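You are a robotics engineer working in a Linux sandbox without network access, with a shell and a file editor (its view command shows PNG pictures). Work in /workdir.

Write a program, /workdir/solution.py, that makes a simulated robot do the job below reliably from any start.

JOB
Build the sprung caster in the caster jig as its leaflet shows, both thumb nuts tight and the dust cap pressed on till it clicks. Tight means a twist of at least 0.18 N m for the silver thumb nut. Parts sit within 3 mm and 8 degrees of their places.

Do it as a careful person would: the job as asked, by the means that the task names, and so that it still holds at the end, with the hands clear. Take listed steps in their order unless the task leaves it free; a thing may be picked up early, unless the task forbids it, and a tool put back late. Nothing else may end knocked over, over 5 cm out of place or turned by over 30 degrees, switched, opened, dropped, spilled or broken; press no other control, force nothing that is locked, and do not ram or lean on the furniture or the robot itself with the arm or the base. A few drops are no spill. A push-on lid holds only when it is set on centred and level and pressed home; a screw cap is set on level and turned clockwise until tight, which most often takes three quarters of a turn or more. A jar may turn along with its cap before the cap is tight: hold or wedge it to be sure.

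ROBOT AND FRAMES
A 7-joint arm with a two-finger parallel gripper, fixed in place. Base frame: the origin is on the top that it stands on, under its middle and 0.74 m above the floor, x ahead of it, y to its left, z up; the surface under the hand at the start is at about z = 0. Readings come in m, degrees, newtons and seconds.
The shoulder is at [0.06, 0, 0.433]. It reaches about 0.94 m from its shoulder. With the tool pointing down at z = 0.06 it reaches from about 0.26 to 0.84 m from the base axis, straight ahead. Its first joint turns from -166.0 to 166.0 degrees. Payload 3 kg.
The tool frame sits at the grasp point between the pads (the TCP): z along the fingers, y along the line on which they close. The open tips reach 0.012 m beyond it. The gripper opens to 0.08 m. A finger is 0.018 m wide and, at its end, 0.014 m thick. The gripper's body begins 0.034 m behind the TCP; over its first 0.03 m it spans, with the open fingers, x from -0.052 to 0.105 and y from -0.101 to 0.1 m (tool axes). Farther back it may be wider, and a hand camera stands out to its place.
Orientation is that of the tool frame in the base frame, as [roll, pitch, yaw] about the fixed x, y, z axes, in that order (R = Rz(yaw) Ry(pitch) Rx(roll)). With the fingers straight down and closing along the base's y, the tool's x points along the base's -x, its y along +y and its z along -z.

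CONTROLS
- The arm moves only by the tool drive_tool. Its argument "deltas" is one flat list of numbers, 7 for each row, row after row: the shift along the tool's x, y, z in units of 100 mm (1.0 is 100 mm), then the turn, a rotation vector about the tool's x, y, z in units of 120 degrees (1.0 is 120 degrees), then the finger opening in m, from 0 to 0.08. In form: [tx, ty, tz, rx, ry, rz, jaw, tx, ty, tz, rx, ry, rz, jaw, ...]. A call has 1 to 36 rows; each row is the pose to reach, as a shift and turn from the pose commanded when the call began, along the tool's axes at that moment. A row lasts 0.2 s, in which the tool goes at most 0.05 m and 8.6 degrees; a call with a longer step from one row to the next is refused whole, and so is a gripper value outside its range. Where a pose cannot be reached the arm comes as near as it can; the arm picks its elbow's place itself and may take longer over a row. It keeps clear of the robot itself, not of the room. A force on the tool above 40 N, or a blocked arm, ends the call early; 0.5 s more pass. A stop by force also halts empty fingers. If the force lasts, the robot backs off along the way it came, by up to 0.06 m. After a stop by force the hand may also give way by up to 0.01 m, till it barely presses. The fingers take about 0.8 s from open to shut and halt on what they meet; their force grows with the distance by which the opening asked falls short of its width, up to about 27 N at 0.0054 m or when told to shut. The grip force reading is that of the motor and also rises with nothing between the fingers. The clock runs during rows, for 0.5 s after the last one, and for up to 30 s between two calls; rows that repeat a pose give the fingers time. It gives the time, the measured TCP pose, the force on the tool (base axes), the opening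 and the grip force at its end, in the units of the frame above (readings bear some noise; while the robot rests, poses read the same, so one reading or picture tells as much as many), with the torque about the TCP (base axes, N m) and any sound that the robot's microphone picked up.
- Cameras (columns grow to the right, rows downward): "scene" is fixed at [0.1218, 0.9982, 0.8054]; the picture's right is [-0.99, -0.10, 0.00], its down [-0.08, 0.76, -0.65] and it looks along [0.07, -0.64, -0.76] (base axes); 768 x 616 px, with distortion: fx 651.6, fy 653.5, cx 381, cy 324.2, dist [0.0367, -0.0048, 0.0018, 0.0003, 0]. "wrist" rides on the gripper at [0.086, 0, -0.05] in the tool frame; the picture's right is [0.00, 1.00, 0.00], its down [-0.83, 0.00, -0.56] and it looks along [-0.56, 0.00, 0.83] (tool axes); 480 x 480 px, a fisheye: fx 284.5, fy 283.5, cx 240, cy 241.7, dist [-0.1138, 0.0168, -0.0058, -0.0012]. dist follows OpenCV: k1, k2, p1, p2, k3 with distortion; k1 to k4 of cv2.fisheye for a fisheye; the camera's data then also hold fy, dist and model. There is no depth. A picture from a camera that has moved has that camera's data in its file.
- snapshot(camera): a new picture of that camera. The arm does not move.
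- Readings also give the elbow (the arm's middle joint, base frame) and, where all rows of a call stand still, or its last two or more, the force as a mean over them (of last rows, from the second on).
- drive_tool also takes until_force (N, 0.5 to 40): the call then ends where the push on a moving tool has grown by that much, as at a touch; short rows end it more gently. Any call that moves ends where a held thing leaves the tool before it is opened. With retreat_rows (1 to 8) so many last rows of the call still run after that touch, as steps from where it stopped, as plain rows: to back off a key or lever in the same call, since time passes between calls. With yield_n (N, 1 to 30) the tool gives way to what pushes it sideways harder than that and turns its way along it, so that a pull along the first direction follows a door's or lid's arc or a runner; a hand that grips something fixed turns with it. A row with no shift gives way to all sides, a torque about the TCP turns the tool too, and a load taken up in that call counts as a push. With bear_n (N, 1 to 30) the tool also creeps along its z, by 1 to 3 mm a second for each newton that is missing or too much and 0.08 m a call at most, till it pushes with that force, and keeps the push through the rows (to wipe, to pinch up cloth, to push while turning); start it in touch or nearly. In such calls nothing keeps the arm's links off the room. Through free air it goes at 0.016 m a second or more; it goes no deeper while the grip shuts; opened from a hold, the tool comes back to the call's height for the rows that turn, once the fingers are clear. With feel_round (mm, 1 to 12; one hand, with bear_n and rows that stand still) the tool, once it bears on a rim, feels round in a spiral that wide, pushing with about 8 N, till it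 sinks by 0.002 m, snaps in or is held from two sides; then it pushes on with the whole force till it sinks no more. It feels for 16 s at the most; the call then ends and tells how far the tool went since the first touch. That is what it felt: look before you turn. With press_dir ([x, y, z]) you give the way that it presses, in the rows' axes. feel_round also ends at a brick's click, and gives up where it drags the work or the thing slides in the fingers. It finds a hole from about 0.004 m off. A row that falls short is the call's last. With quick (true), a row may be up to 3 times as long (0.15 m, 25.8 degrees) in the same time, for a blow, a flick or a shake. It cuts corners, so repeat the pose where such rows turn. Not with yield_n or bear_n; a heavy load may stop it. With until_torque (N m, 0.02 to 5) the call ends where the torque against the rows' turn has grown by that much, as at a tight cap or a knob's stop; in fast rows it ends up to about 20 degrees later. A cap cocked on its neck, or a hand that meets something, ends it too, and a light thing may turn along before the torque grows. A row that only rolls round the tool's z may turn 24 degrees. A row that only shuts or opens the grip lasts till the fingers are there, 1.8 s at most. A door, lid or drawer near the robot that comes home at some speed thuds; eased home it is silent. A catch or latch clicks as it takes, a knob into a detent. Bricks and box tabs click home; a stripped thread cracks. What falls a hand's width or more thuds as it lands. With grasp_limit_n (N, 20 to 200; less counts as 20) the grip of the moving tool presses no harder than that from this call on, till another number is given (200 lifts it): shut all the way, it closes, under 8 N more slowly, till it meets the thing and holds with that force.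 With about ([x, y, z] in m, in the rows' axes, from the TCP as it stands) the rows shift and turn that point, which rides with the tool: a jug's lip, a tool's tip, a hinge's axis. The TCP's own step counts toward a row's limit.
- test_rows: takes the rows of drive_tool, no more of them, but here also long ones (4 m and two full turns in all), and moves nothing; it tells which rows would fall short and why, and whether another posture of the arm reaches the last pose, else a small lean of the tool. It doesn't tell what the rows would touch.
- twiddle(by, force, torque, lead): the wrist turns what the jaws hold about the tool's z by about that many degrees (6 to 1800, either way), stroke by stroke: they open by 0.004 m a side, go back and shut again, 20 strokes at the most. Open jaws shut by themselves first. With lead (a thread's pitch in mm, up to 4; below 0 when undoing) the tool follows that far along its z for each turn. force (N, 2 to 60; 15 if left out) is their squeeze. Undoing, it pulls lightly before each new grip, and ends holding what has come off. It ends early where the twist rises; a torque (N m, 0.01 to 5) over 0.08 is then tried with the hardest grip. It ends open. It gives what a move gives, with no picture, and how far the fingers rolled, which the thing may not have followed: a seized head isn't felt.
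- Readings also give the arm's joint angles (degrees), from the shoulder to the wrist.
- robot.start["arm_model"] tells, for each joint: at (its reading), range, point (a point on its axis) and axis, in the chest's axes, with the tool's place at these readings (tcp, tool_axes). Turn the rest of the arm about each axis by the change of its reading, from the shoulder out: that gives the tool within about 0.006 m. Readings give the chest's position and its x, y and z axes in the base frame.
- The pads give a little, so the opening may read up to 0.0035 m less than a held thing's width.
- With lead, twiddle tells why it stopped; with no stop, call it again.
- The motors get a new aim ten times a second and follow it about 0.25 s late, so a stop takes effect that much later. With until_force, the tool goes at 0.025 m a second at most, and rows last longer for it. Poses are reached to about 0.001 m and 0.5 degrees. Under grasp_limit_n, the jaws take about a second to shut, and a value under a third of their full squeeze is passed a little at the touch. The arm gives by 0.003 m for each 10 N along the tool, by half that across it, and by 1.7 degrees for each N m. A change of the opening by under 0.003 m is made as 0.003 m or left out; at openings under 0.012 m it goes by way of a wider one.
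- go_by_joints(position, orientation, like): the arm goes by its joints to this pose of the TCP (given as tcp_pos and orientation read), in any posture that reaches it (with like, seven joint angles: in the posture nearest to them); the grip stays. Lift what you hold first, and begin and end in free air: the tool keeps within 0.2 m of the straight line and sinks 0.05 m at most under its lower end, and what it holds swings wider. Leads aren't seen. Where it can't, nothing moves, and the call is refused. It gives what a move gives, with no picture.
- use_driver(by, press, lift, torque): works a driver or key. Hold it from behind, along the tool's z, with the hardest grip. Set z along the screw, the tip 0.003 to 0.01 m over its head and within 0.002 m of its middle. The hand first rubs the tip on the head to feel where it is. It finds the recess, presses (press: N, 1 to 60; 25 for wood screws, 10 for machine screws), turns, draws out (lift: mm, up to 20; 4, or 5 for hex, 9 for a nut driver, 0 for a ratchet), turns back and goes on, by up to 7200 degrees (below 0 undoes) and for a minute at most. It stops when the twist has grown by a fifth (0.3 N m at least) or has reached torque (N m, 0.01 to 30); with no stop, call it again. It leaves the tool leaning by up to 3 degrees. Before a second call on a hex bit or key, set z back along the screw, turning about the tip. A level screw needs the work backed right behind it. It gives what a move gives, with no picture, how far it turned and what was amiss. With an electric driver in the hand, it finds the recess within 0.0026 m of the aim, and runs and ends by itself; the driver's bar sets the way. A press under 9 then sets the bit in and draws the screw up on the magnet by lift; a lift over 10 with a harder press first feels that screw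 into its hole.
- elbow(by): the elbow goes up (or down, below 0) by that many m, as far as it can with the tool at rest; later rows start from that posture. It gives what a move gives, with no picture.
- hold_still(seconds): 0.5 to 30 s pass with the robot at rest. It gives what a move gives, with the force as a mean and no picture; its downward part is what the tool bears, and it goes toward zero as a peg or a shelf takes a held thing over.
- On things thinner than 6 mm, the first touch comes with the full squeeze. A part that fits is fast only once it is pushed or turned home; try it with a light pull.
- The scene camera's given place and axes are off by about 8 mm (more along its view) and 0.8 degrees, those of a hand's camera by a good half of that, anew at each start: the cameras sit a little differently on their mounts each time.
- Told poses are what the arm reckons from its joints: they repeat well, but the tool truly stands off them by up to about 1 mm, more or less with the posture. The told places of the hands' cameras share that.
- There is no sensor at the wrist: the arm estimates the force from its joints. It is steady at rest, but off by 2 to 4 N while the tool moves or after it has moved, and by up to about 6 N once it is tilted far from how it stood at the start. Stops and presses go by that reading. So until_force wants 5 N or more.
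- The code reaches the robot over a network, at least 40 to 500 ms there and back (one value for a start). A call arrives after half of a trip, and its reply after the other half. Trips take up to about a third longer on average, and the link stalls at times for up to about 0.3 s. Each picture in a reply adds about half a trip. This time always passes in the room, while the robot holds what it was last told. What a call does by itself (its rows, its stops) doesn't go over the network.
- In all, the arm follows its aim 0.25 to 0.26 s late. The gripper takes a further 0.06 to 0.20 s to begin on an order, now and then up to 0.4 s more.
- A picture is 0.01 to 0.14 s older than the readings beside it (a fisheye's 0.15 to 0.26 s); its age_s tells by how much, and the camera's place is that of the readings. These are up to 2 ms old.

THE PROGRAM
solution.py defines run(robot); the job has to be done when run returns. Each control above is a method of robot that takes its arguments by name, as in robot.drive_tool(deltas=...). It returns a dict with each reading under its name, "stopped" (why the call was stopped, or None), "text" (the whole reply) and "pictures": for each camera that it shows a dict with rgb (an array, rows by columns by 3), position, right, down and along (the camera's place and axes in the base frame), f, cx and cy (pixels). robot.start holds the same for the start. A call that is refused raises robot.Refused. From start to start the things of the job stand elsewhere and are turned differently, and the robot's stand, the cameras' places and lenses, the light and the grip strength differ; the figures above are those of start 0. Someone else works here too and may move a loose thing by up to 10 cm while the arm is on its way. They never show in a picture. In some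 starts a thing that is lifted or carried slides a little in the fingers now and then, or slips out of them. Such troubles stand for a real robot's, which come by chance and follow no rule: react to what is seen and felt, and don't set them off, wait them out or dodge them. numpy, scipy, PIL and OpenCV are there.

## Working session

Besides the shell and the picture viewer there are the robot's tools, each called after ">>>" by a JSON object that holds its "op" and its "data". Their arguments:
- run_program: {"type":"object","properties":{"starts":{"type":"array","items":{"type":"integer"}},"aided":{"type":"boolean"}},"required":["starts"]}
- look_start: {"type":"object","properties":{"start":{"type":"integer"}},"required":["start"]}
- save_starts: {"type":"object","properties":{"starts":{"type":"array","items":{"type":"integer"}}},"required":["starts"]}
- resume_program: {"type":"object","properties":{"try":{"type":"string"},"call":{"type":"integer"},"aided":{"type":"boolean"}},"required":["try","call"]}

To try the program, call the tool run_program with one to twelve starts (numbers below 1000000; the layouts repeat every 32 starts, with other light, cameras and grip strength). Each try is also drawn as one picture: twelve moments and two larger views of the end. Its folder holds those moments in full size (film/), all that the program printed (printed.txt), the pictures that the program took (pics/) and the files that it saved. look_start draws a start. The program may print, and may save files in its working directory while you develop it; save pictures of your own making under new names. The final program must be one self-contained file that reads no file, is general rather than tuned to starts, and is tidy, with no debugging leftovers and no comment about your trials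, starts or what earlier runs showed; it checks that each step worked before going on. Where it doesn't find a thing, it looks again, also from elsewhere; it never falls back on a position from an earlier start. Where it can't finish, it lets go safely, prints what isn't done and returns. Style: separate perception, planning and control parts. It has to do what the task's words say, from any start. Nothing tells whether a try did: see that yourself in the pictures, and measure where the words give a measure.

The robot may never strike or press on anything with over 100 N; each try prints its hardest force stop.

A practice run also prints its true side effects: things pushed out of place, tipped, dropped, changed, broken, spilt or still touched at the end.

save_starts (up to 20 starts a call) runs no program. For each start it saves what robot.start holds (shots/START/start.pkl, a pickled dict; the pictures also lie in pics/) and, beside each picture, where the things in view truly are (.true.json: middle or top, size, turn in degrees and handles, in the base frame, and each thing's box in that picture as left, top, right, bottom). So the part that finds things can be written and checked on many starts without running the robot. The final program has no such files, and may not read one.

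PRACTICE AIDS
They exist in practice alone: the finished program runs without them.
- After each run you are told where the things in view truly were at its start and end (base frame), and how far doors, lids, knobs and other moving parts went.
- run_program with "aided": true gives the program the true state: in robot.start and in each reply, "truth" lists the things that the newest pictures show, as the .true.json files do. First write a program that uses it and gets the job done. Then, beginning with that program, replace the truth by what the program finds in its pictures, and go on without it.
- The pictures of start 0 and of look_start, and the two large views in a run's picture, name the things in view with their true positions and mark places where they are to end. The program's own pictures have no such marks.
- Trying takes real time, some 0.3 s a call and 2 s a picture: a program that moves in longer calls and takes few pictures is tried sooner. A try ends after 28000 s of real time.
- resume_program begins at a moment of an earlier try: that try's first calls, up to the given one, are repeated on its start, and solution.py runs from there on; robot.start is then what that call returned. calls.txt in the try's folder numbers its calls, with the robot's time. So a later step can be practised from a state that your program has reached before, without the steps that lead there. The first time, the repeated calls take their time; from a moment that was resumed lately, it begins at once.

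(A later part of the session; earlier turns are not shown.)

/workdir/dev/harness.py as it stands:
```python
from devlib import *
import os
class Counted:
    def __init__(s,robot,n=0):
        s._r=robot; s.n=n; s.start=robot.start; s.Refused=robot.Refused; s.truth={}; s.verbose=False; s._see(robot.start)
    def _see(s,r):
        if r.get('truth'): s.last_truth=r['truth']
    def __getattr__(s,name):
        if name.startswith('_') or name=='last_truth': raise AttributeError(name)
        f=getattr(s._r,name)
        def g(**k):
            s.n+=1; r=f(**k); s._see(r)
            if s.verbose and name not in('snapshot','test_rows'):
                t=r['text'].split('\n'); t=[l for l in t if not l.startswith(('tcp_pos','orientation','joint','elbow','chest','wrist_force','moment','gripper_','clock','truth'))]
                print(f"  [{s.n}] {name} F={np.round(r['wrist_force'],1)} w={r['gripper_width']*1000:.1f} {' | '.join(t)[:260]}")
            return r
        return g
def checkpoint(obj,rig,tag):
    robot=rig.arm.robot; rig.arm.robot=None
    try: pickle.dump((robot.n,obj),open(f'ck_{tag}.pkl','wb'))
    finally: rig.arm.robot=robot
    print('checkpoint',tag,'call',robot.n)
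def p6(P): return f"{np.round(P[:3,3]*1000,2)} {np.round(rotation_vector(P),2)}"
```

```bash
cd /workdir; cat src/10_geometry.py src/15_models.py | head -440
```

```text
from contextlib import suppress
from copy import copy
from functools import cached_property, lru_cache
from itertools import chain, islice

import cv2
import numpy as np
from scipy import ndimage
from scipy.optimize import least_squares
from scipy.spatial import ConvexHull
from scipy.spatial.transform import Rotation

MM = 0.001
UP = np.array([0.0, 0.0, 1.0])


# =============================================================================
# Geometry: poses are 4 x 4 matrices, lengths are metres, angles are degrees
# =============================================================================

def unit(v):
    v = np.asarray(v, float)
    return v / (np.linalg.norm(v, axis=-1, keepdims=True) + 1e-12)


def pose(position=(0, 0, 0), axes=None):
    result = np.eye(4)
    result[:3, 3] = position
    if axes is not None:
        result[:3, :3] = axes
    return result


def shift(x=0.0, y=0.0, z=0.0):
    return pose((x, y, z))


def turn(axis, degrees):
    """A turn about "x", "y", "z" or about a vector."""
    axis = np.eye(3)["xyz".index(axis)] if isinstance(axis, str) else unit(axis)
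    return pose(axes=cv2.Rodrigues(axis * np.radians(degrees))[0])


def nudge(six):
    """The pose of a shift (m) and a rotation vector (radians)."""
    return pose(six[:3], cv2.Rodrigues(np.array(six[3:6], float))[0])


def inverse(p):
    return np.linalg.inv(p)


def apply(p, points):
    return np.asarray(points, float) @ p[:3, :3].T + p[:3, 3]


def rotation_vector(p):
    return Rotation.from_matrix(p[:3, :3]).as_rotvec(degrees=True)


def angle_between(a, b):
    return np.degrees(np.arccos(np.clip((unit(a) * unit(b)).sum(-1), -1, 1)))


def heading(v):
    return np.degrees(np.arctan2(v[..., 1], v[..., 0]))


def distance(a, b):
    return np.linalg.norm(np.subtract(a, b), axis=-1)


def frame(position, z, x_hint=(1.0, 0.013, 0.007)):
    """The pose with this z axis whose x axis is nearest to the hint."""
    z = unit(z)
    y = unit(np.cross(z, x_hint))
    return pose(position, np.column_stack([np.cross(y, z), y, z]))


def turn_onto(a, b):
    """The shortest turn that brings direction a onto direction b."""
    return turn(np.cross(a, b) + 1e-9 * np.cross(a, (0.3, 0.5, 0.1)), angle_between(a, b))


def moved(poses, offset):
    """One pose or many, shifted along the base axes."""
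    result = np.array(poses)
    result[..., :3, 3] += offset
    return result


def turned_about(point, rotation, where):
    """The pose after a turn, given in the base axes, about that point."""
    return pose(point) @ rotation @ pose(-np.asarray(point)) @ where


def between(a, b, share):
    """The pose that share of the way from a to b."""
    rotation = np.radians(rotation_vector(inverse(a) @ b)) * share
    return pose(a[:3, 3] + share * (b[:3, 3] - a[:3, 3]), a[:3, :3] @ cv2.Rodrigues(rotation)[0])


def circle(radius, centre=(0, 0), count=24):
    a = 2 * np.pi * np.arange(count) / count
    return np.column_stack([np.cos(a), np.sin(a)]) * radius + centre


def divided(corners, counts):
    """A closed outline with each side cut into that many pieces."""
    corners = np.asarray(corners, float)
    counts = np.resize(counts, len(corners))
    sides = zip(corners, np.roll(corners, -1, 0), counts)
    return np.vstack([np.linspace(a, b, n, endpoint=False) for a, b, n in sides])


def rectangle(x0, x1, y0, y1, counts=(4, 4)):
    return divided([(x0, y0), (x1, y0), (x1, y1), (x0, y1)], counts)


def belt(discs, arc_count=8, side_count=10):
    """The outline of a belt drawn round discs (x, y, radius), listed anticlockwise."""
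    discs = np.asarray(discs, float)
    step = np.roll(discs, -1, 0) - discs
    leaving = np.arctan2(step[:, 1], step[:, 0]) - np.arccos(-step[:, 2] / np.hypot(step[:, 0], step[:, 1]))
    corners = []
    for disc, first, last in zip(discs, np.roll(leaving, 1), leaving):
        a = np.linspace(first, first + (last - first) % (2 * np.pi), arc_count + 1)
        corners.append(disc[:2] + disc[2] * np.column_stack([np.cos(a), np.sin(a)]))
    return divided(np.vstack(corners), [1] * arc_count + [side_count])


class Shape:
    """A rigid thing as convex bodies and edge pieces; it is built in millimetres."""

    def __init__(self):
        self.points = np.zeros((0, 3))
        self.spans = np.zeros((0, 3))
        self.faces = np.zeros((0, 2, 3))
        self.outline_weight = np.zeros(0)
        self.crease_weight = np.zeros(0)
        self.bodies = []

    def _add_edges(self, start, end, face_a, face_b, outline, crease):
        start, end, face_a, face_b = (v.reshape(-1, 3) for v in (start, end, face_a, face_b))
        self.points = np.vstack([self.points, (start + end) / 2])
        self.spans = np.vstack([self.spans, end - start])
        self.faces = np.vstack([self.faces, np.stack([face_a, face_b], 1)])
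        self.outline_weight = np.append(self.outline_weight, np.full(len(start), outline))
        self.crease_weight = np.append(self.crease_weight, np.resize(crease, len(start)))

    def _add_body(self, rings, creases, at, weight):
        rings = apply(np.eye(4) if at is None else at, np.asarray(rings) * MM)
        ahead = np.roll(rings, -1, 1)
        sides = unit(np.cross(ahead[:-1] - rings[:-1], rings[1:] - rings[:-1]))
        axis = np.broadcast_to(UP if at is None else at[:3, 2], sides[:1].shape)
        faces = np.concatenate([-axis, sides, axis])
        self._add_edges(rings, ahead, faces[:-1], faces[1:], weight, weight * np.repeat(creases, rings.shape[1]))
        behind = np.roll(sides, 1, 1)
        sharp = (sides * behind).sum(-1).ravel() < 0.5
        self._add_edges(rings[:-1], rings[1:], sides, behind, weight, weight * 0.5 * sharp)
        anchors = np.concatenate([rings, rings[-1:]])
        planes = np.concatenate([faces, (faces * anchors).sum(-1, keepdims=True)], -1).reshape(-1, 4)
        corners = rings.reshape(-1, 3)
        self.bodies.append((np.unique(planes.round(6), axis=0), corners))
        return self

    def prism(self, outline, bottom, top, at=None, weight=1.0, creases=(0.3, 0.7), layers=1):
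        heights = np.linspace(bottom, top, layers + 1)
        rings = [np.column_stack([outline, np.full(len(outline), z)]) for z in heights]
        return self._add_body(rings, [creases[0]] + [0] * (layers - 1) + [creases[1]], at, weight)

    def lathe(self, profile, centre=(0, 0), at=None, weight=1.0, count=24):
        """A round body; each entry of the profile is (radius, height, how plainly that ring shows)."""
        rings = [np.column_stack([circle(r, centre, count), np.full(count, z)]) for r, z, _ in profile]
        return self._add_body(rings, [entry[2] for entry in profile], at, weight)

    def mark(self, outline, height, facing=1, at=None, weight=1.0):
        """A line on a flat face: the rim of a hole or a change of colour."""
        at = np.eye(4) if at is None else at
        ring = apply(at, np.column_stack([outline, np.full(len(outline), height)]) * MM)
        face = np.broadcast_to(facing * at[:3, 2], ring.shape)
        self._add_edges(ring, np.roll(ring, -1, 0), face, face, 0.0, weight)
        return self

    def add(self, other, at):
        """Take in another shape at that pose."""
        self.points = np.vstack([self.points, apply(at, other.points)])
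        self.spans = np.vstack([self.spans, other.spans @ at[:3, :3].T])
        self.faces = np.vstack([self.faces, other.faces @ at[:3, :3].T])
        self.outline_weight = np.append(self.outline_weight, other.outline_weight)
        self.crease_weight = np.append(self.crease_weight, other.crease_weight)
        for planes, corners in other.bodies:
            normals = planes[:, :3] @ at[:3, :3].T
            self.bodies.append((np.column_stack([normals, planes[:, 3] + normals @ at[:3, 3]]), apply(at, corners)))
        return self

    def corners(self):
        return np.vstack([corners for _, corners in self.bodies])

    @property
    def middle(self):
        return (self.points.min(0) + self.points.max(0)) / 2

    @property
    def radius(self):
        return float(np.linalg.norm(self.points - self.middle, axis=1).max())

    def contains(self, point):
        return any((planes[:, :3] @ point <= planes[:, 3]).all() for planes, _ in self.bodies)

    def hides(self, points, eye, skin=0.25 * MM):
        """Which of the points lie behind or inside a body, seen from the eye (all in this shape's frame)."""
        hidden = np.zeros(len(points), bool)
        sight = eye - points
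        for planes, _ in self.bodies:
            room = planes[:, 3] - skin - points @ planes[:, :3].T
            rate = sight @ planes[:, :3].T
            crossing = room / np.where(np.abs(rate) < 1e-12, 1e-12, rate)
            enters = np.where(rate < 0, crossing, 0).max(1)
            leaves = np.where(rate >= 0, crossing, 1).min(1)
            hidden |= leaves > np.maximum(enters, 0)
        return hidden

    def visible(self, eye):
        """The edge pieces that show from the eye, and their weights."""
        facing = np.einsum("nkj,nj->nk", self.faces, unit(eye - self.points))
        is_outline = (facing[:, 0] > 0) != (facing[:, 1] > 0)
        weight = np.where(is_outline, self.outline_weight, self.crease_weight * (facing.min(1) > 0.12))
        index = np.flatnonzero(weight > 0)
        index = index[~self.hides(self.points[index], eye)]
        return index, weight[index]


# =============================================================================
# What the things look like (millimetres; round parts have their axis along z)
# =============================================================================

JIG_TOP = 28.0
AXLE, PIVOT, PIN = (0.0, 0.0), (62.2, 18.1), (68.2, -9.0)
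STUD_TOP, PIN_TOP, STEM_HEIGHT, STEM_ROOT, STEM_TIP = 62.8, 52.6, 20.0, 43.0, 89.0
ALONG_X = turn("y", 90)


def rod(radius, bottom, top, chamfer, pieces=8):
    return [(radius, z, 0) for z in np.linspace(bottom, top - chamfer, pieces + 1)] + [(radius - chamfer, top, 0.7)]


def jig_shape():
    shape = Shape().prism(rectangle(-76, 76, -56, 56, (24, 18)), 0, JIG_TOP, weight=0.4, creases=(0, 0.7))
    pins = [(-44.7, 17.1, 9), (-44.7, -19.9, 9), (26.8, 37.9, 9), (38.2, -29.1, 9), (54.9, -13.3, 9),
            (67.6, 37.4, 22), (67.6, -4.1, 22)]
    for x, y, height in pins:
        top = JIG_TOP + height
        profile = [(5.1, JIG_TOP, 0), (5.1, (JIG_TOP + top - 3.8) / 2, 0), (5.1, top - 3.8, 0), (3.3, top, 0.7)]
        shape.lathe(profile, (x, y), count=16)
    shape.prism(rectangle(60.5, 73.6, 3.6, 29.7, (4, 8)), JIG_TOP, JIG_TOP + 5.8)
    shape.prism(rectangle(-36.8, 33.8, -52.7, -40.2, (20, 4)), JIG_TOP - 0.1, JIG_TOP, weight=0.7, creases=(0, 1))
    for corner in rectangle(-67.6, 67.6, -47.6, 47.6, (1, 1)):
        shape.mark(circle(5.2, corner, 12), JIG_TOP, weight=0.5)
    return shape


def plate_shape():
    shape = Shape().prism(belt([(*AXLE, 16.9), (*PIN, 12.9), (*PIVOT, 15.9)]), 0, 5.8)
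    return shape.mark(circle(6.3, (34.1, 3.0)), 5.8).mark(circle(6.3, (34.1, 3.0)), 0, -1)


def studded_leg_shape():
    shape = plate_shape()
    for centre, radius, top in ((AXLE, 3.85, STUD_TOP), (PIVOT, 3.85, STUD_TOP), (PIN, 2.9, PIN_TOP)):
        shape.lathe(rod(radius, 5.8, top, 0.7), centre, count=16)
    return shape


def plain_leg_shape():
    shape = plate_shape()
    for centre, radius in ((AXLE, 4.2), (PIVOT, 4.2), (PIN, 3.5)):
        shape.mark(circle(radius, centre, 16), 5.8).mark(circle(radius, centre, 16), 0, -1)
    return shape


def crown_shape():
    nose = circle(15, count=24)[6:19]
    outline = divided(np.vstack([nose, [(STEM_ROOT, -15), (STEM_ROOT, 15)]]), [1] * 12 + [10, 8, 10])
    shape = Shape().prism(outline, 0, 40, layers=6).mark(circle(4.1, count=16), 40).mark(circle(4.1, count=16), 0, -1)
    return shape.lathe(rod(5.85, STEM_ROOT, STEM_TIP, 1), (-STEM_HEIGHT, 0), at=ALONG_X, count=16)


def round_shape(profile, rings, open_top=True, count=24):
    """A round part, centred on its middle, with rings that show on its flat ends."""
    shape = Shape().lathe(profile, count=count)
    for radius, weight in rings:
        shape.mark(circle(radius, count=count), profile[0][1], -1, weight=weight)
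        if open_top:
            shape.mark(circle(radius, count=count), profile[-1][1], weight=weight)
    return shape


def tube_profile(radius, length, chamfer, pieces=2):
    heights = np.linspace(chamfer - length / 2, length / 2 - chamfer, pieces + 1)
    side = [(radius, z, 0.6 * (k in (0, pieces))) for k, z in enumerate(heights)]
    return [(radius - chamfer, -length / 2, 0), *side, (radius - chamfer, length / 2, 0)]


def nut_shape():
    shape = Shape().lathe([(7.8, -7.9, 0.5), (7.8, -5, 0), (7.8, -2.6, 0.5)], weight=0.6)
    shape.lathe([(12.25, -2.7, 1.1), (12.3, 2.5, 0), (12.25, 7.7, 1.1)])
    return shape.mark(circle(4.3), 7.7).mark(circle(4.1), -7.9, -1)


def wheel_shape():
    half = [(21.7, 14.8), (25.8, 12), (28.6, 7)]
    profile = [(r, -z, 0) for r, z in half] + [(29, 0, 0)] + [(r, z, 0) for r, z in half[::-1]]
    return round_shape(profile, [(17.3, 1), (11.2, 1)], count=32)


PEGS = {"wide board": [(-80, 70), (-25, 70), (-80, 0), (-25, 0), (62, -80), (12, 36)], "narrow board": [(62, 90)]}
RAILS = {"wide board": (-75, -13), "narrow board": (-20, 20)}


def board_shape(kind, length, width, ribs=()):
    shape = Shape().prism(rectangle(-length / 2, length / 2, -width / 2, width / 2, (24, 24)), 0, 10, creases=(0.3, 0.5))
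    for x0, x1, y0, y1, top in [(x - 4, x + 4, -105, -45, 18) for x in RAILS[kind]] + list(ribs):
        shape.prism(rectangle(x0, x1, y0, y1, ((x1 - x0) // 4, (y1 - y0) // 4)), 10, top, weight=0.2)
    for centre in PEGS[kind]:
        shape.lathe([(6, 10, 0), (6, 18, 0.5)], centre, weight=0.5, count=12)
        shape.lathe([(2.6, 18, 0), (2.6, 23, 0.5)], centre, weight=0.3, count=8)
    return shape


CAP_PROFILE = [(15.5, -9, 0.4), (16, -8.5, 0), (16, -1, 0), (16, 5.3, 0), (14.6, 8.2, 0), (12.3, 9.2, 0.1)]
SHAPES = {
    "jig": jig_shape(),
    "studded leg": studded_leg_shape(),
    "plain leg": plain_leg_shape(),
    "crown": crown_shape(),
    "spacer": round_shape(tube_profile(7.25, 7.8, 0.35), [(4.3, 1)]),
    "bearing": round_shape(tube_profile(10.85, 7, 0.1), [(4.15, 0.6), (6.2, 1), (9.3, 1)]),
    "tube": round_shape(tube_profile(6.25, 9.9, 0.4), [(4.3, 0.4)]),
    "wheel": wheel_shape(),
    "bumper": round_shape(tube_profile(10.9, 39, 1.4, 8), [(4.7, 0.7)]),
    "nut": nut_shape(),
    "barrel": round_shape(tube_profile(15.95, 36, 0.9, 8), [(7.35, 0.7)]),
    "cap": round_shape(CAP_PROFILE, [(6.5, 0.4)], open_top=False),
    "wide board": board_shape("wide board", 209.4, 229.4),
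    "narrow board": board_shape("narrow board", 169.4, 229.4,
                                [(x0, x1, y, y + 4, 14) for x0, x1 in ((-72, -36), (-4, 14)) for y in (60, 86)]),
}

ROUND = ("spacer", "bearing", "tube", "wheel", "bumper", "nut", "barrel", "cap")
END_FOR_END = {kind: turn("x", 180) for kind in ("spacer", "bearing", "tube", "wheel", "bumper", "barrel")}
END_FOR_END["crown"] = shift(z=0.04) @ turn("x", 180)
BALANCE_POINT = {"studded leg": (39, 4, 11), "plain leg": (37, 3, 3), "crown": (19, 0, 20), "nut": (0, 0, 1.7)}


@lru_cache(None)
def hull_faces(kind):
    """The outward normals of the faces of the part's hull, and how far each is from its balance point."""
    planes = ConvexHull(SHAPES[kind].corners()).equations
    return planes[:, :3], -planes[:, :3] @ BALANCE_POINT.get(kind, (0, 0, 0)) * MM - planes[:, 3]


def settled(kind, up):
    """The direction, in its own axes, that points up when the part has come to rest from standing with "up" upward."""
    normals, heights = hull_faces(kind)
    for _ in range(12):
        up = -normals[np.argmin(normals @ up / heights)]
    return up


def tilt_between(kind, up, other):
    """How far the part must tip from one upward direction to the other; a round part's rolling doesn't count."""
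    return abs(angle_between(up, UP) - angle_between(other, UP)) if kind in ROUND else angle_between(up, other)


def alike_poses(kind, where):
    """The poses in which the part looks and fits the same; a round part's y axis is made level."""
    poses = [where] + ([where @ END_FOR_END[kind]] if kind in END_FOR_END else [])
    return [frame(p[:3, 3], p[:3, 2], UP + (0.001, 0, 0)) for p in poses] if kind in ROUND else poses


BENCH_FRONT = -0.39
LEAFLET_LEAN = 58.6
SHAPES["leaflet"] = Shape().prism(rectangle(-210, 210, 0, 305, (30, 24)), -2, 0, creases=(0, 0),
                                  at=shift(y=-0.0965, z=0.002) @ turn("x", LEAFLET_LEAN))

# Blocks are (x0, x1, y0, y1, z0, z1). What is bolted to the bench with the jig is given in the jig's frame,
# the robot's own stand in the base frame and the hand in the tool's frame.
FIXTURES = [(-538, -237, 148, 487, 0, 102), (345, 572, 166, 446, 0, 18), (345, 560, 180, 215, 0, 205),
            (375, 545, 210, 400, 0, 125), (-656, -463, -99, 133, 0, 11), (-656, -488, -85, 125, 0, 26),
            (-520, -482, 85, 122, 0, 56), (-640, -560, 20, 125, 0, 75)]
WALLS = [(-800, 700, 505, 700, 0, 600), (612, 700, -450, 505, 0, 600)]
STAND = [(-210, 152, -133, 220, 58, 102), (-110, 110, -110, 110, 0, 58), (-90, 140, -75, 90, 100, 400)]
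HAND_BODY = [(-23, 23, -101, 101, -100, -34), (-53, -23, -17, 17, -90, -36), (23, 80, -8, 8, -100, -66),
             (-47, 47, -47, 47, -270, -100), (-36, 36, -96, 102, -165, -100)]
CAMERA_HOUSING = ((-16, 16, -16, 16, -28, 0), shift(0.086, 0, -0.05) @ turn("y", -34.2))
FINGER_TIP = 0.012
FINGER = [(-9.3, 9.3, 0, 14.5, -9, 12), (-10, 10, 3, 21, -18, -9), (-11, 11, 6, 28, -34, -18)]


def finger_blocks(opening):
    half = opening / MM / 2
    return [(x0, x1, *sorted((side * (half + y0), side * (half + y1))), z0, z1)
            for x0, x1, y0, y1, z0, z1 in FINGER for side in (-1, 1)]


def block_shape(blocks):
    shape = Shape()
    for x0, x1, y0, y1, z0, z1 in blocks:
        shape.prism(rectangle(x0, x1, y0, y1, (1, 1)), z0, z1)
    return shape


def block_surface(block, spacing):
    """Points all over a block's faces, in metres."""
    ticks = [np.linspace(a, b, int((b - a) / spacing) + 2) for a, b in np.reshape(block, (3, 2))]
    grid = np.stack(np.meshgrid(*ticks, indexing="ij"), -1)
    outer = np.ones(grid.shape[:3], bool)
    outer[1:-1, 1:-1, 1:-1] = False
    return grid[outer] * MM


# Where the kitting boards hold their parts, in the board's frame.
KIT = {
    "wide board": [("spacer", shift(-0.080, 0, 0.022)), ("spacer", shift(-0.025, 0, 0.022)),
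                   ("bearing", shift(-0.080, 0.070, 0.0215)), ("bearing", shift(-0.025, 0.070, 0.0215)),
                   ("tube", shift(0.062, -0.080, 0.023))],
    "narrow board": [("plain leg", shift(-0.0325, -0.0745, 0.018)), ("crown", shift(-0.040, 0, 0.010)),
                     ("barrel", shift(-0.054, 0.075, 0.0256) @ ALONG_X), ("cap", shift(0.005, 0.075, 0.0256) @ ALONG_X)],
}
```

```bash
cd /workdir/dev; cat tracing.py; cat lg vw.py; W=200 ./lg 041_start201 'studded' 60 | grep -v -e track_board
```

```text
"""dev only: logs what the job does, saves views and checkpoints"""
import lib
from harness import *
import traceback,resource
LOG=[]; STATE={}
T0=time.time()
def log(*a):
    R=STATE['R']; print(f"[{R.n} t{STATE['rig'].arm.reading['clock']:.0f}]",*a,file=STATE['f'],flush=True)
def mm(v): return np.round(np.asarray(v)*1000,1)
def dp(A,B,shape=None):
    m=np.zeros(3) if shape is None else shape.middle
    return f"d{mm(apply(B,m)-apply(A,m))} r{np.round(rotation_vector(B@inverse(A)),1)}"
def tru(kind,near):
    c=[t for t in getattr(STATE['R'],'last_truth',[]) if KINDS.get(t['name'])==kind]
    if not c: return ''
    t=min(c,key=lambda t:distance(t['centre'],near)); return f" TRUE{mm(t['centre']-near)} tilt {t['tilt']}"
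def wrap(owner,name,after=None,before=None):
    f=getattr(owner,name)
    def g(*a,**k):
        b=before(*a,**k) if before else None
        t=time.time()
        try: r=f(*a,**k)
        except Setback as e:
            if after: log(name,'!!',e)
            raise
        if after:
            m=after(r,b,*a,**k)
            if m is not None: log(name,m,f'({time.time()-t:.0f}s)' if time.time()-t>8 else '')
        return r
    setattr(owner,name,g)
def vn(views): return 'v'+','.join(str(getattr(v,'number','?')) for v in views)
def snapped(v,b,rig):
    v.number=STATE['R'].n; point=STATE.pop('point',None)
    pickle.dump(dict(tool=v.tool,width=rig.arm.width,corr=rig.correction,point=point,jig=rig.bench and rig.bench.jig,colour=rig.bench and rig.bench.colour,
        held=rig.held and rig.held.kind,in_hand=rig.in_hand,things=rig.bench and [(t.kind,t.pose,t.seat and t.seat.name,t is rig.held) for t in rig.bench.things]),open(f'v{v.number:03d}.pkl','wb'))
def unblocked(v):
    import copy; v=copy.copy(v); v.blockers=v.blockers[:-1]; return v
def no_screwing():
    """dev: leave the nuts on top of their studs, to save real time"""
    Handler.screw=lambda s:True
    for s in SEATS:
        if s.kind=='nut' and s.bottom: s.place=moved(s.place,UP*s.bottom); s.lead-=s.bottom; s.bottom=0.
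def install():
    if STATE.get('installed'): return
    STATE['installed']=1
    wrap(Rig,'snap',snapped)
    wrap(Rig,'look',None,lambda rig,point,*a,**k:STATE.update(point=point))
    wrap(Rig,'calibrate',lambda r,b,rig:f'{r} {p6(rig.correction)}')
    wrap(Rig,'travel',lambda r,b,rig,goal,onward=():None if r else f'NO WAY to {mm(goal[:3,3])} twist {rig.arm.kinematics.twist(goal):.0f} lean {angle_between(goal[:3,2],-UP):.0f}')
    real_test=Counted.__getattr__
    def spy(s,name):
        f=real_test(s,name)
        if name!='test_rows': return f
        def g(**k):
            r=f(**k)
            if 'would fall short' in r['text']: log('test_rows',np.degrees(STATE['rig'].arm.joints).round(),len(k['deltas'])//7,r['text'][18:170])
            return r
        return g
    Counted.__getattr__=spy
    wrap(Arm,'change_posture',lambda r,b,arm,j:f'{b} -> {np.degrees(arm.joints).round()}',lambda arm,j:np.degrees(arm.joints).round())
    wrap(Arm,'drive',lambda r,b,arm,path,**k:None if not r and not arm.reading.get('heard') else f"{str(r)[:70]} F{arm.force} w{arm.width*1000:.1f} {k} {arm.reading.get('heard') or ''} {[l for l in arm.reading['text'].splitlines() if 'hardest' in l]}")
    wrap(Arm,'act',lambda r,b,arm,c,**k:f"{c} {r.get('fingers rolled')} {r['stopped']} z{arm.tool[2,3]*1000:.1f} j7 {np.degrees(arm.joints[6]):.0f} {r.get('heard') or ''}")
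    wrap(lib,'take_stock',lambda r,b,bench,views:vn(views)+' '+'; '.join(f'{t.kind} {mm(t.middle)}{tru(t.kind,t.middle)}' for t in bench.things if t.holder is None and t.seat is None))
    wrap(lib,'sightings',lambda r,b,bench,views,kind,area:f"{kind} {[(round(float(s.merit),2),mm(s.middle).round().tolist()) for s in r]}")
    wrap(lib,'track',lambda r,b,t,views,*a:f"{t.kind} {vn(views)} {r} {dp(b,t.pose,t.shape)} s{support_for(t.shape,views[-1],t.pose):.2f}{tru(t.kind,t.middle)}",lambda t,*a:t.pose)
    wrap(Scout,'inspect',lambda r,b,s,t:f"{t.kind} {r and vn(r)} {dp(b,t.pose,t.shape)} at {mm(t.middle)} tilt {angle_between(t.pose[:3,2],UP):.0f} steady {t.steady} s{r and round(fit(t.shape,r,t.pose,(.1,)*6,(2,))[1],2)}{tru(t.kind,t.middle)}",lambda s,t:t.pose)
    wrap(lib,'track_assembly',lambda r,b,bench,view,seat:f"{vn([view])} {dp(b,bench.pose_of(seat.host))} {STATE.pop('sup','')}",lambda bench,view,seat:(STATE.pop('sup',''),bench.pose_of(seat.host))[1])
    wrap(lib,'track_together',lambda r,b,*a:STATE.update(sup=STATE.get('sup','')+str(r)[0]))
    wrap(Handler,'_feel',lambda r,b,h,seat:f"{r} gap {h._gap(seat)*1000:.1f} {dp(b,h.arm.tool)} "+' | '.join(l for l in h.arm.reading['text'].splitlines() if not l.startswith(('tcp_pos','orientation','joint','elbow','chest','moment','gripper_','clock','truth')))[:300],lambda h,s:h.arm.tool)
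    wrap(lib,'track_in_hand',lambda r,b,shape,view,ih,sp:None if sp[0]!=1 else f"{vn([view])} {dp(ih,r[0],shape)} s{r[1]:.2f}"+tru(STATE['rig'].held.kind,apply(view.tool@r[0],shape.middle)))
    wrap(lib,'gap_in_seat',lambda r,b,bench,views,seat:f"{seat.name} {vn(views)} gap {r[0]*1000:.1f} {dp(bench.home(seat)[0],r[1])} s{r[2]:.2f}{tru(seat.kind,apply(r[1],SHAPES[seat.kind].middle))}")
    wrap(Handler,'grasp',lambda r,b,h,t,g,v:f"{t.kind} {r} style {g.style} w{h.arm.width*1000:.1f} twist {h.arm.kinematics.twist(h.arm.tool):.0f} lean {angle_between(h.arm.tool[:3,2],-UP):.0f}")
    wrap(Handler,'push',lambda r,b,h,seat:f"{seat.name} {r} gap {h._gap(seat)*1000:.1f} short {h.short*1000:.0f} twist {h.arm.kinematics.twist(h.arm.tool):.0f} F{h.arm.force}")
    wrap(Handler,'tamp',lambda r,b,h,t:f'{r*1000:.1f} of {len(t)}')
    wrap(Handler,'park',lambda r,b,h,*a:'done')
    wrap(Handler,'_tighten',lambda r,b,h:f'{r:.3f} now {h.arm.twisting:.3f}')
    wrap(Handler,'haul',lambda r,b,h,bd,hl:f'{bd.kind} {r} w{hl.grip.width*1000:.0f} plan {mm(hl.shifts[-1])} {dp(b,bd.pose)}',lambda h,bd,hl:bd.pose)
    wrap(lib,'track_board',lambda r,b,bench,v,bd:f'{bd.kind} {vn([v])} {r} {dp(b,bd.pose)}',lambda bench,v,bd:bd.pose)
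    wrap(Handler,'_look_at_load',lambda r,b,h:f"{vn([r])} {dp(b,h.rig.in_hand,h.rig.held.shape)} s{support_for(h.rig.held.shape,unblocked(r),r.tool@h.rig.in_hand):.2f}",lambda h:h.rig.in_hand)
    wrap(Handler,'_check_hold',lambda *a:None)
    def ck(job,seat):
        log('=====',seat.name,f'real {time.time()-T0:.0f} cpu {time.process_time():.0f} peak {resource.getrusage(0).ru_maxrss//1024}MB'); R=job.rig.arm.robot; job.rig.arm.robot=None
        try: pickle.dump((R.n,job,SEATS),open(f'ck{SEATS.index(seat):02d}.pkl','wb'))
        finally: job.rig.arm.robot=R
    def budget(scout,kind):
        STATE['searches']=STATE.get('searches',0)+1
        if STATE['searches']>6: raise RuntimeError('too many searches')
    wrap(Scout,'search',lambda r,b,s,k:k,budget)
    wrap(Job,'fill',lambda *a:None,ck)
    wrap(Job,'_make_way',lambda *a:'done'); wrap(Job,'_put_aside',lambda r,b,j,t:f'{t.kind} {r}')
def begin(robot,job=None,n=0):
    install(); R=STATE['R']=Counted(robot,n); STATE['f']=open('log.txt','a')
    if job is None: job=Job(R)
    job.rig.arm.robot=R; STATE['rig']=job.rig
    return job
def traced_run(robot):
    t0=time.time(); job=begin(robot); Job.__init__=lambda s,r:s.__dict__.update(job.__dict__)
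    try: lib.run(STATE['R'])
    except Exception: log(traceback.format_exc()); print(traceback.format_exc()[-300:])
    log('END'); print(f'real {time.time()-t0:.0f}s cpu {time.process_time():.0f}s')
def resumed(robot,path):
    n,job,seats=pickle.load(open(path,'rb')); SEATS[:]=seats
    for t in job.rig.bench.things: t.shape=SHAPES[t.kind]
    return begin(robot,job,n)
#!/bin/bash
# lg RUN FROM [N]: condensed log
f=/workdir/runs/$1/log.txt
sed -n "/$2/,\$p" $f | grep -v -e go_by -e change_posture | sed -e 's/stopped in row \([0-9]*\): the force on the tool changed by as much as was aske[^F]*/force@\1 /' -e 's/  */ /g' -e 's/\[ /[/g' -e 's/ \]/]/g' -e 's/ tilt 0//g' -e 's/\[\]//' | uniq -f2 | cut -c1-${W:-170} | head -${3:-40}
"""dev: load traced views.  python vw.py RUN n n n ... -> dev/v.png crops with model overlay"""
from devlib import *
def rundir(r): return glob.glob(f'/workdir/runs/{r}')[0] if '_' in r else r
def tv(run,n):
    d=rundir(run); m=pickle.load(open(f'{d}/v{n:03d}.pkl','rb'))
    num=lambda f:int(''.join(c for c in f.split('/')[-1] if c.isdigit()))
    back=sorted(map(num,glob.glob(d+'/v*.pkl')))[::-1].index(n); f=sorted(glob.glob(d+'/pics/*_wrist.json'),key=num)[::-1][back]
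    p=json.load(open(f)); p['rgb']=cv2.imread(f[:-4]+'png')[:,:,::-1].copy()
    v=hand_view(p,m['tool'],m['width'],m['corr']); v.meta=m; v.number=n
    if m['jig'] is not None:
        b=Bench(m['jig']); b.colour=m['colour']
        for k,P,seat,held in m['things']:
            t=Thing(k,P); t.seat=next((s for s in SEATS if s.name==seat),None); b.things.append(t)
            if held: v.held=t
        v.bench=b; v.blockers+=b.blockers()
    return v
def crop(v,point,size=120,sc=3,items=(),gamma=.7):
    if items: return draw(v,items,size,sc,centre=v.project(point),gamma=gamma)
    o=v.project(point)-size/2; M=np.array([[sc,0,-o[0]*sc],[0,sc,-o[1]*sc]],float)
    im=cv2.warpAffine(np.ascontiguousarray(v.rgb[:,:,::-1]),M,(int(size*sc),int(size*sc)),flags=cv2.INTER_CUBIC)
    return (255*(im/255.)**gamma).astype(np.uint8)
def save(ims,n): cv2.imwrite('/workdir/dev/v.png',mont(ims,n))
if __name__=='__main__':
    size=int(sys.argv[1]); ims=[]
    for a in sys.argv[2:]:
        if '_' in a: run=a; continue
        v=tv(run,int(a)); p=v.meta['point']
        if p is None: p=apply(v.tool,[0,0,.012])
        ims.append(crop(v,p,size,360/size)); cv2.putText(ims[-1],a,(4,14),0,.5,(0,255,255),1)
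    save(ims,min(len(ims),4))
[46 t70] sightings studded leg [(0.82, [499.0, -279.0, 31.0])] 
[46 t70] sightings wheel [(0.86, [384.0, -45.0, 15.0])] 
[46 t70] sightings bumper [(0.9, [830.0, -153.0, 20.0])] 
[46 t70] sightings nut [(0.78, [402.0, -331.0, 8.0]), (0.74, [26.0, -309.0, 8.0])] 
[46 t70] take_stock v27,30,33,36,39,42,46 leaflet [408.6 -549. 131.6]; wide board [641.6 -178.5 11.5]; narrow board [184.7 -316.2 11.5]; studded leg [499.2 -279.2 31.4]; wheel [384. -44.6 14.8]; bumpe
[46 t70] ===== studded leg real 109 cpu 25 peak 317MB
[52 t98] inspect studded leg v49,52 d[-0.8 0.5 0.] r[-0. 0. 0.1] at [498.4 -278.7 31.4] steady True s0.82 (18s)
[55 t108] track studded leg v49,52,55 True d[-0. 0.1 -0.2] r[-0.1 0. 0.] s0.81 
[58 t112] track studded leg v49,52,55,58 True d[0.1 0.1 -0.] r[0.1 0. 0.] s0.79 
[60 t116] track_in_hand v60 d[0. 0.5 -0.] r[-0.1 0.1 -0.3] s0.76 
[60 t116] grasp studded leg True style (((31.0, 9.0, 42), 196.2), 0, 0) w72.2 twist 1 lean 0 (13s)
[62 t119] drive stopped in row 3: the held thing left the tool; the commanded pose is F[-1.1 -0.6 -0.4] w49.5 {}  
[62 t119] _check_hold !! the studded leg has slipped out of the fingers
[71 t128] sightings studded leg [(0.81, [508.0, -289.0, 31.0])] 
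[77 t139] inspect studded leg v74,77 d[-0.2 -0. -0.] r[0. 0. -0.2] at [508.3 -289.4 31.4] steady True s0.81 (12s)
[77 t139] search studded leg (25s)
[80 t145] track studded leg v80 True d[0. -0. -0.1] r[0. -0.2 0.1] s0.87 
[80 t145] inspect studded leg v80 d[0. -0. -0.1] r[0. -0.2 0.1] at [508.3 -289.4 31.3] steady True s0.87 
[83 t149] track studded leg v80,83 True d[-0.1 0.1 0.5] r[-0. 0. -0.] s0.90 
[86 t153] track studded leg v80,83,86 True d[0. 0. -0.1] r[0. 0.1 0.] s0.89 
[88 t156] track_in_hand v88 d[-0. -0.1 -0.] r[-0. 0.1 -0.5] s0.87 
[88 t156] grasp studded leg True style (((64.9, 5.0, 38), 282.5), 0, 0) w34.3 twist 104 lean 0 (11s)
[93 t163] _look_at_load v93 d[-0. 0.4 -0.1] r[0. -0. 0.1] s0.81 
[93 t163] track_assembly v93 d[0. 0. 0.] r[0. 0. -0.] 
[97 t172] drive stopped in row 10: the force on the tool changed by as much as was ask F[-0.2 1. 0.] w34.3 {'until_force': 8.0}  
[97 t172] push studded leg True gap 0.5 short 0 twist 40 F[-0.2 1. 0.] 
[101 t176] track_assembly v101 d[0. 0. 0.] r[0. 0. -0.] 
[101 t176] gap_in_seat studded leg v101 gap 0.5 d[0.1 0. 0.5] r[0.1 -0. -0.2] s0.80 
[101 t176] ===== lower spacer real 208 cpu 41 peak 373MB
[104 t180] track spacer v104 True d[-0.1 0.1 -0.] r[0. -0. 0.1] s0.84 
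[104 t180] inspect spacer v104 d[-0.1 -1. -0.] r[0. -0. 0.4] at [666.4 -177.4 22.] steady True s0.84 
[107 t185] track spacer v104,107 True d[-0.1 0.3 -0.3] r[0. -0. 0.1] s0.87 
[110 t189] track spacer v104,107,110 True d[-0.2 0.1 0.3] r[0.1 -0. 0.3] s0.79 
[112 t192] track_in_hand v112 d[1. 0.2 0.] r[-0. -0. 0.] s0.83 
[112 t192] grasp spacer True style ('across', 0, 8) w14.0 twist 30 lean 0 (11s)
[117 t199] _look_at_load v117 d[0. 0.6 0.4] r[0. -0.1 -0.] s0.81 
[117 t199] track_assembly v117 d[0.4 -0. -0.] r[-0. 0. 0.2] T 
[120 t207] drive stopped in row 10: the force on the tool changed by as much as was ask F[-1.1 1.8 1.3] w7.4 {'until_force': 8.0}  
[120 t207] _check_hold !! the spacer has slipped out of the fingers
[120 t207] push !! the spacer has slipped out of the fingers
[133 t222] sightings spacer  
[160 t273] drive stopped in row 32: the held thing left the tool; the commanded pose is F[0.4 0.4 0.] w0.0 {} thud, thud  (14s)
[160 t273] travel !! the arm stopped on its way: stopped in row 32: the held thing left the tool; the commanded pose is now the measured one
[160 t273] search !! the arm stopped on its way: stopped in row 32: the held thing left the tool; the commanded pose is now the measured one
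[174 t294] sightings spacer  
[239 t418] search spacer (141s)
[242 t423] track spacer v242 True d[-0.2 -0.1 -0.] r[-0. -0. -0.1] s0.80 
[242 t423] inspect spacer v242 d[-0.5 -0. -0.] r[-0. -0. -0.] at [720.7 -172.4 22.] steady True s0.79 
[245 t427] track spacer v242,245 True d[-0.1 0.3 0.1] r[0. -0.1 0.1] s0.78 
[248 t432] track spacer v242,245,248 True d[0.1 0.2 -0.4] r[0. -0. 0.2] s0.81 
[250 t434] track_in_hand v250 d[0. 0.3 0.] r[0. 0. 0.] s0.74 
[250 t434] grasp spacer True style ('across', 0, 8) w14.0 twist 25 lean 0 (14s)
[255 t441] _look_at_load v255 d[0. 0.1 -0.1] r[0. -0.1 -0.] s0.78 
[255 t441] track_assembly v255 d[0. 0. 0.] r[0. 0. -0.] F 
[259 t453] push lower spacer True gap 8.5 short 12 twist 23 F[-0.5 -0.2 0.3] (14s)
[263 t457] track_assembly v263 d[0. 0. 0.] r[0. 0. -0.] F 
[263 t457] gap_in_seat lower spacer v263 gap 0.0 d[0.1 0.4 0.] r[0. -0. 0.] s0.26 
[266 t463] gap_in_seat lower spacer v263,266 gap 0.2 d[0.2 0.2 0.2] r[0. -0. 0.] s0.28 
```

```bash
cd /workdir/dev; W=190 ./lg 041_start213 '===== studded' 130 | grep -v -e track_board -e '\] track ' | grep -v -e 'inspect spacer' -e 'inspect bearing' -e 'inspect tube'
```

```text
[46 t70] ===== studded leg real 126 cpu 25 peak 309MB
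[53 t102] inspect studded leg v50,53 d[-0.8 0.3 -1.6] r[0.2 -0.8 -0.3] at [531.2 329.3 47.9] tilt 1 steady False s0.74 (20s)
[62 t117] track_in_hand v62 d[-0. 0.5 -0.] r[-0.1 0.1 -0.1] s0.82 
[62 t117] grasp studded leg True style (((31.0, 9.0, 42), 196.2), 0, 0) w71.9 twist 100 lean 0 (14s)
[67 t126] _look_at_load v67 d[0.1 -1.3 -0.6] r[0.1 -0.3 0.1] s0.75 
[67 t126] track_assembly v67 d[0. 0. 0.] r[0. 0. 0.] 
[70 t132] drive force@7 F[-0.8 -0.6 1.4] w71.9 {'until_force': 8.0}  
[70 t132] push studded leg True gap 0.4 short 0 twist -30 F[-0.8 -0.6 1.4] 
[74 t136] track_assembly v74 d[0. 0. 0.] r[0. 0. 0.] 
[74 t136] gap_in_seat studded leg v74 gap 0.3 d[-0.3 0. 0.3] r[0.1 -0.1 0.1] s0.76 
[74 t136] ===== lower spacer real 183 cpu 30 peak 309MB
[85 t152] track_in_hand v85 d[-0.2 -0.2 -0.] r[-0. -0. -0.] s0.81 
[85 t152] grasp spacer True style ('across', 0, 8) w13.9 twist 31 lean 0 (11s)
[90 t158] _look_at_load v90 d[-0.1 -0.7 -0.1] r[-0. -0. -0.] s0.79 
[90 t158] track_assembly v90 d[0.3 -0.3 0.] r[0. -0. -0.] T 
[94 t170] push lower spacer True gap 11.6 short 12 twist -6 F[0. -0.3 1.2] (10s)
[98 t174] track_assembly v98 d[0.4 0.2 0.] r[-0. -0. -0.8] T 
[98 t174] gap_in_seat lower spacer v98 gap 0.1 d[-0. -0.2 0.1] r[-0. -0. 0.] s0.68 
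[98 t174] ===== lower bearing real 222 cpu 33 peak 309MB
[109 t189] track_in_hand v109 d[0.1 -0.5 0.] r[-0. -0.1 -0.1] s0.68 
[109 t189] grasp bearing True style ('across', 0, 8) w20.5 twist 25 lean 0 (10s)
[114 t196] _look_at_load v114 d[-0. -0.3 -0.4] r[-0. 0.2 -0.] s0.70 
[114 t196] track_assembly v114 d[0.2 0. 0.] r[-0. -0. -0.1] T 
[118 t206] push lower bearing True gap 4.0 short 5 twist -22 F[-3. -0.5 0.4] (13s)
[122 t211] track_assembly v122 d[-0.1 0. 0.] r[-0. -0. -0.5] T 
[122 t211] gap_in_seat lower bearing v122 gap -0.4 d[-0.1 -0. -0.4] r[-0. -0. -0.] s0.66 
[122 t211] ===== crush tube real 266 cpu 36 peak 309MB
[133 t227] track_in_hand v133 d[0.2 -0.1 0.] r[0. 0.1 0.] s0.75 
[133 t227] grasp tube True style ('across', 0, 7) w11.9 twist 25 lean 0 (12s)
[138 t233] _look_at_load v138 d[-0. -0.1 -0.2] r[0. 0.3 -0.] s0.78 
[138 t233] track_assembly v138 d[-0. -0.2 0.] r[0. 0. -0.] T 
[142 t244] push crush tube True gap 0.7 short 1 twist 24 F[-3.7 0.9 1.8] (12s)
[146 t248] track_assembly v146 d[0.1 -0.3 0.] r[0. 0. 0.1] T 
[146 t248] gap_in_seat crush tube v146 gap -0.4 d[0.1 -0.2 -0.4] r[0. 0. 0.] s0.45 
[146 t248] ===== wheel real 310 cpu 40 peak 309MB
[152 t255] inspect wheel v149,152 d[-0.7 -0.5 0.] r[-0. -0. 117.3] at [458.4 -110.5 14.8] steady True s0.81 (9s)
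[160 t267] track_in_hand v160 d[-0.1 -0.9 -0.] r[-0.4 0.3 0.3] s0.61 
[160 t267] grasp wheel True style ('across', 0, 5) w57.1 twist 31 lean 0 (14s)
[165 t272] _look_at_load v165 d[0.1 0.3 0.2] r[0.1 0. 0.] s0.64 
[165 t272] track_assembly v165 d[0.2 0.3 -0.] r[-0. 0. 0.] T 
[169 t285] push wheel True gap -1.0 short 0 twist 24 F[-2.1 -3. 3.1] (11s)
[173 t289] track_assembly v173 d[-0.3 -0.1 -0.] r[0. 0. 0.1] T 
[173 t289] gap_in_seat wheel v173 gap -0.2 d[0.1 -0.4 -0.2] r[0. 0.1 -0.2] s0.71 
[173 t289] ===== upper bearing real 358 cpu 44 peak 323MB
[184 t303] track_in_hand v184 d[0.2 -0.1 0.] r[-0. -0. -0.] s0.65 
[184 t303] grasp bearing True style ('across', 0, 10) w20.5 twist 30 lean 0 (10s)
[189 t309] _look_at_load v189 d[-0. -0.4 -0.1] r[0. -0.1 -0.] s0.76 
[189 t309] track_assembly v189 d[0.1 -0.1 0.] r[0. -0. 0.] T 
[193 t318] push upper bearing True gap 8.8 short 10 twist 23 F[0. -2.8 3.4] (16s)
[201 t332] drive stopped in row 22: the force on the tool changed by as much as was ask F[-1.6 -1.4 1.7] w10.6 {'until_force': 10}  
[204 t337] tamp -0.9 of 24 (19s)
[205 t337] track_assembly v205 d[0.6 0.3 0.] r[0. 0. -0.2] T 
[205 t337] gap_in_seat upper bearing v205 gap -0.1 d[0.1 -0.1 -0.1] r[0. 0. 0.] s0.56 
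[205 t337] ===== upper spacer real 428 cpu 47 peak 323MB
[216 t352] track_in_hand v216 d[-0. -0.4 0.] r[-0. 0. 0.] s0.80 
[216 t352] grasp spacer True style ('across', 0, 8) w13.9 twist 28 lean 0 (13s)
[221 t358] _look_at_load v221 d[-0. -0.1 -0.] r[-0. 0.3 0.] s0.77 
[221 t358] track_assembly v221 d[-0.4 -0.3 -0.] r[0. 0. -0.] T 
[225 t367] push upper spacer True gap 3.6 short 4 twist 23 F[-0.5 -2.3 1.2] (14s)
[233 t380] drive stopped in row 15: the force on the tool changed by as much as was ask F[1.4 0.1 0.4] w10.9 {'until_force': 10}  
[236 t384] tamp -0.7 of 24 (17s)
[237 t384] track_assembly v237 d[0.2 -0.1 0.] r[-0. 0. -0.] T 
[237 t384] gap_in_seat upper spacer v237 gap -0.9 d[-0.2 0. -0.9] r[0. -0. -0.] s0.64 
[237 t384] ===== crown real 495 cpu 51 peak 323MB
[240 t389] inspect crown v240 d[-0.6 -0.3 -0.2] r[0. 0. 0.2] at [178.8 -211.9 29.8] steady True s0.74 
[248 t399] track_in_hand v248 d[0.2 -1. -0.] r[0.2 -0. -0.1] s0.58 
[248 t399] grasp crown True style (((22, 0, 28), 270), 40, 5) w29.7 twist 78 lean 40 (15s)
[253 t407] _look_at_load v253 d[0.1 0.8 0.2] r[0. -0.1 0.2] s0.78 
[255 t412] drive stopped in row 10: the force on the tool changed by as much as was ask F[0.6 -0.5 1.2] w29.7 {'until_force': 6}  
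[258 t416] park done (22s)
[264 t423] inspect crown v261,264 d[-0. 0.7 -0.4] r[-0. 0.1 0.] at [327.9 197.1 20.] steady True s0.56 (12s)
[272 t436] track_in_hand v272 d[-0. 0.2 -0.] r[-0. 0. 0.1] s0.54 
[272 t436] grasp crown True style (((22, 0, 28), 270), 0, 5) w29.7 twist 29 lean 0 (17s)
[277 t442] _look_at_load v277 d[0.1 -0.5 -0.] r[-0.1 -0. 0.1] s0.57 
[277 t442] track_assembly v277 d[0.7 -0.1 -0.] r[0. 0. -0.1] T 
[281 t455] drive force@8 F[2.4 -4.9 -1.9] w29.7 {'until_force': 8.0}  
[281 t455] push crown True gap 0.5 short 0 twist 50 F[2.4 -4.9 -1.9] (22s)
[285 t459] track_assembly v285 d[-0.4 0.4 0.] r[0. -0. 0.7] T 
[285 t459] gap_in_seat crown v285 gap 0.4 d[0.1 -0.1 0.4] r[-0.1 -0. -0.3] s0.72 
[285 t459] ===== bumper real 613 cpu 58 peak 343MB
[291 t464] inspect bumper v288,291 d[-0.2 -1.3 -0.] r[-0. 0. 1.3] at [342.8 -77.3 19.5] steady True s0.65 
[299 t474] track_in_hand v299 d[-0. -0.4 -0.] r[0.1 -0.1 -0.6] s0.71 
[299 t474] grasp bumper True style ('across', -10, 9) w20.8 twist 60 lean 10 (11s)
[304 t482] _look_at_load v304 d[0. 0.9 -0.4] r[-0.1 -0.1 -0.] s0.86 
[304 t482] track_assembly v304 d[0. 0. 0.] r[0. -0. -0.] F 
[306 t485] drive force@4 F[0.9 -2.4 4.7] w20.8 {'until_force': 8.0}  
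[306 t485] push bumper False gap 48.9 short 12 twist 133 F[0.9 -2.4 4.7] 
[307 t502] _feel False gap 48.7 d[1.4 -2.2 -0.2] r[0.3 -0.2 -1.2] wrist_force: [1.9, 2.0, 10.8] | mean force: [-0.22, -2.07, 8.78] | the tool went since the first touch: [0.0012, -0.0023, -0
[311 t505] _look_at_load v311 d[0. 0. -0.1] r[-0.1 0.7 0.] s0.86 
[311 t505] track_assembly v311 d[0. 0. 0.] r[0. -0. -0.] F 
[313 t509] drive force@4 F[-2.1 -2.1 3.5] w20.8 {'until_force': 8.0}  
[313 t509] push bumper False gap 49.0 short 12 twist 133 F[-2.1 -2.1 3.5] 
```

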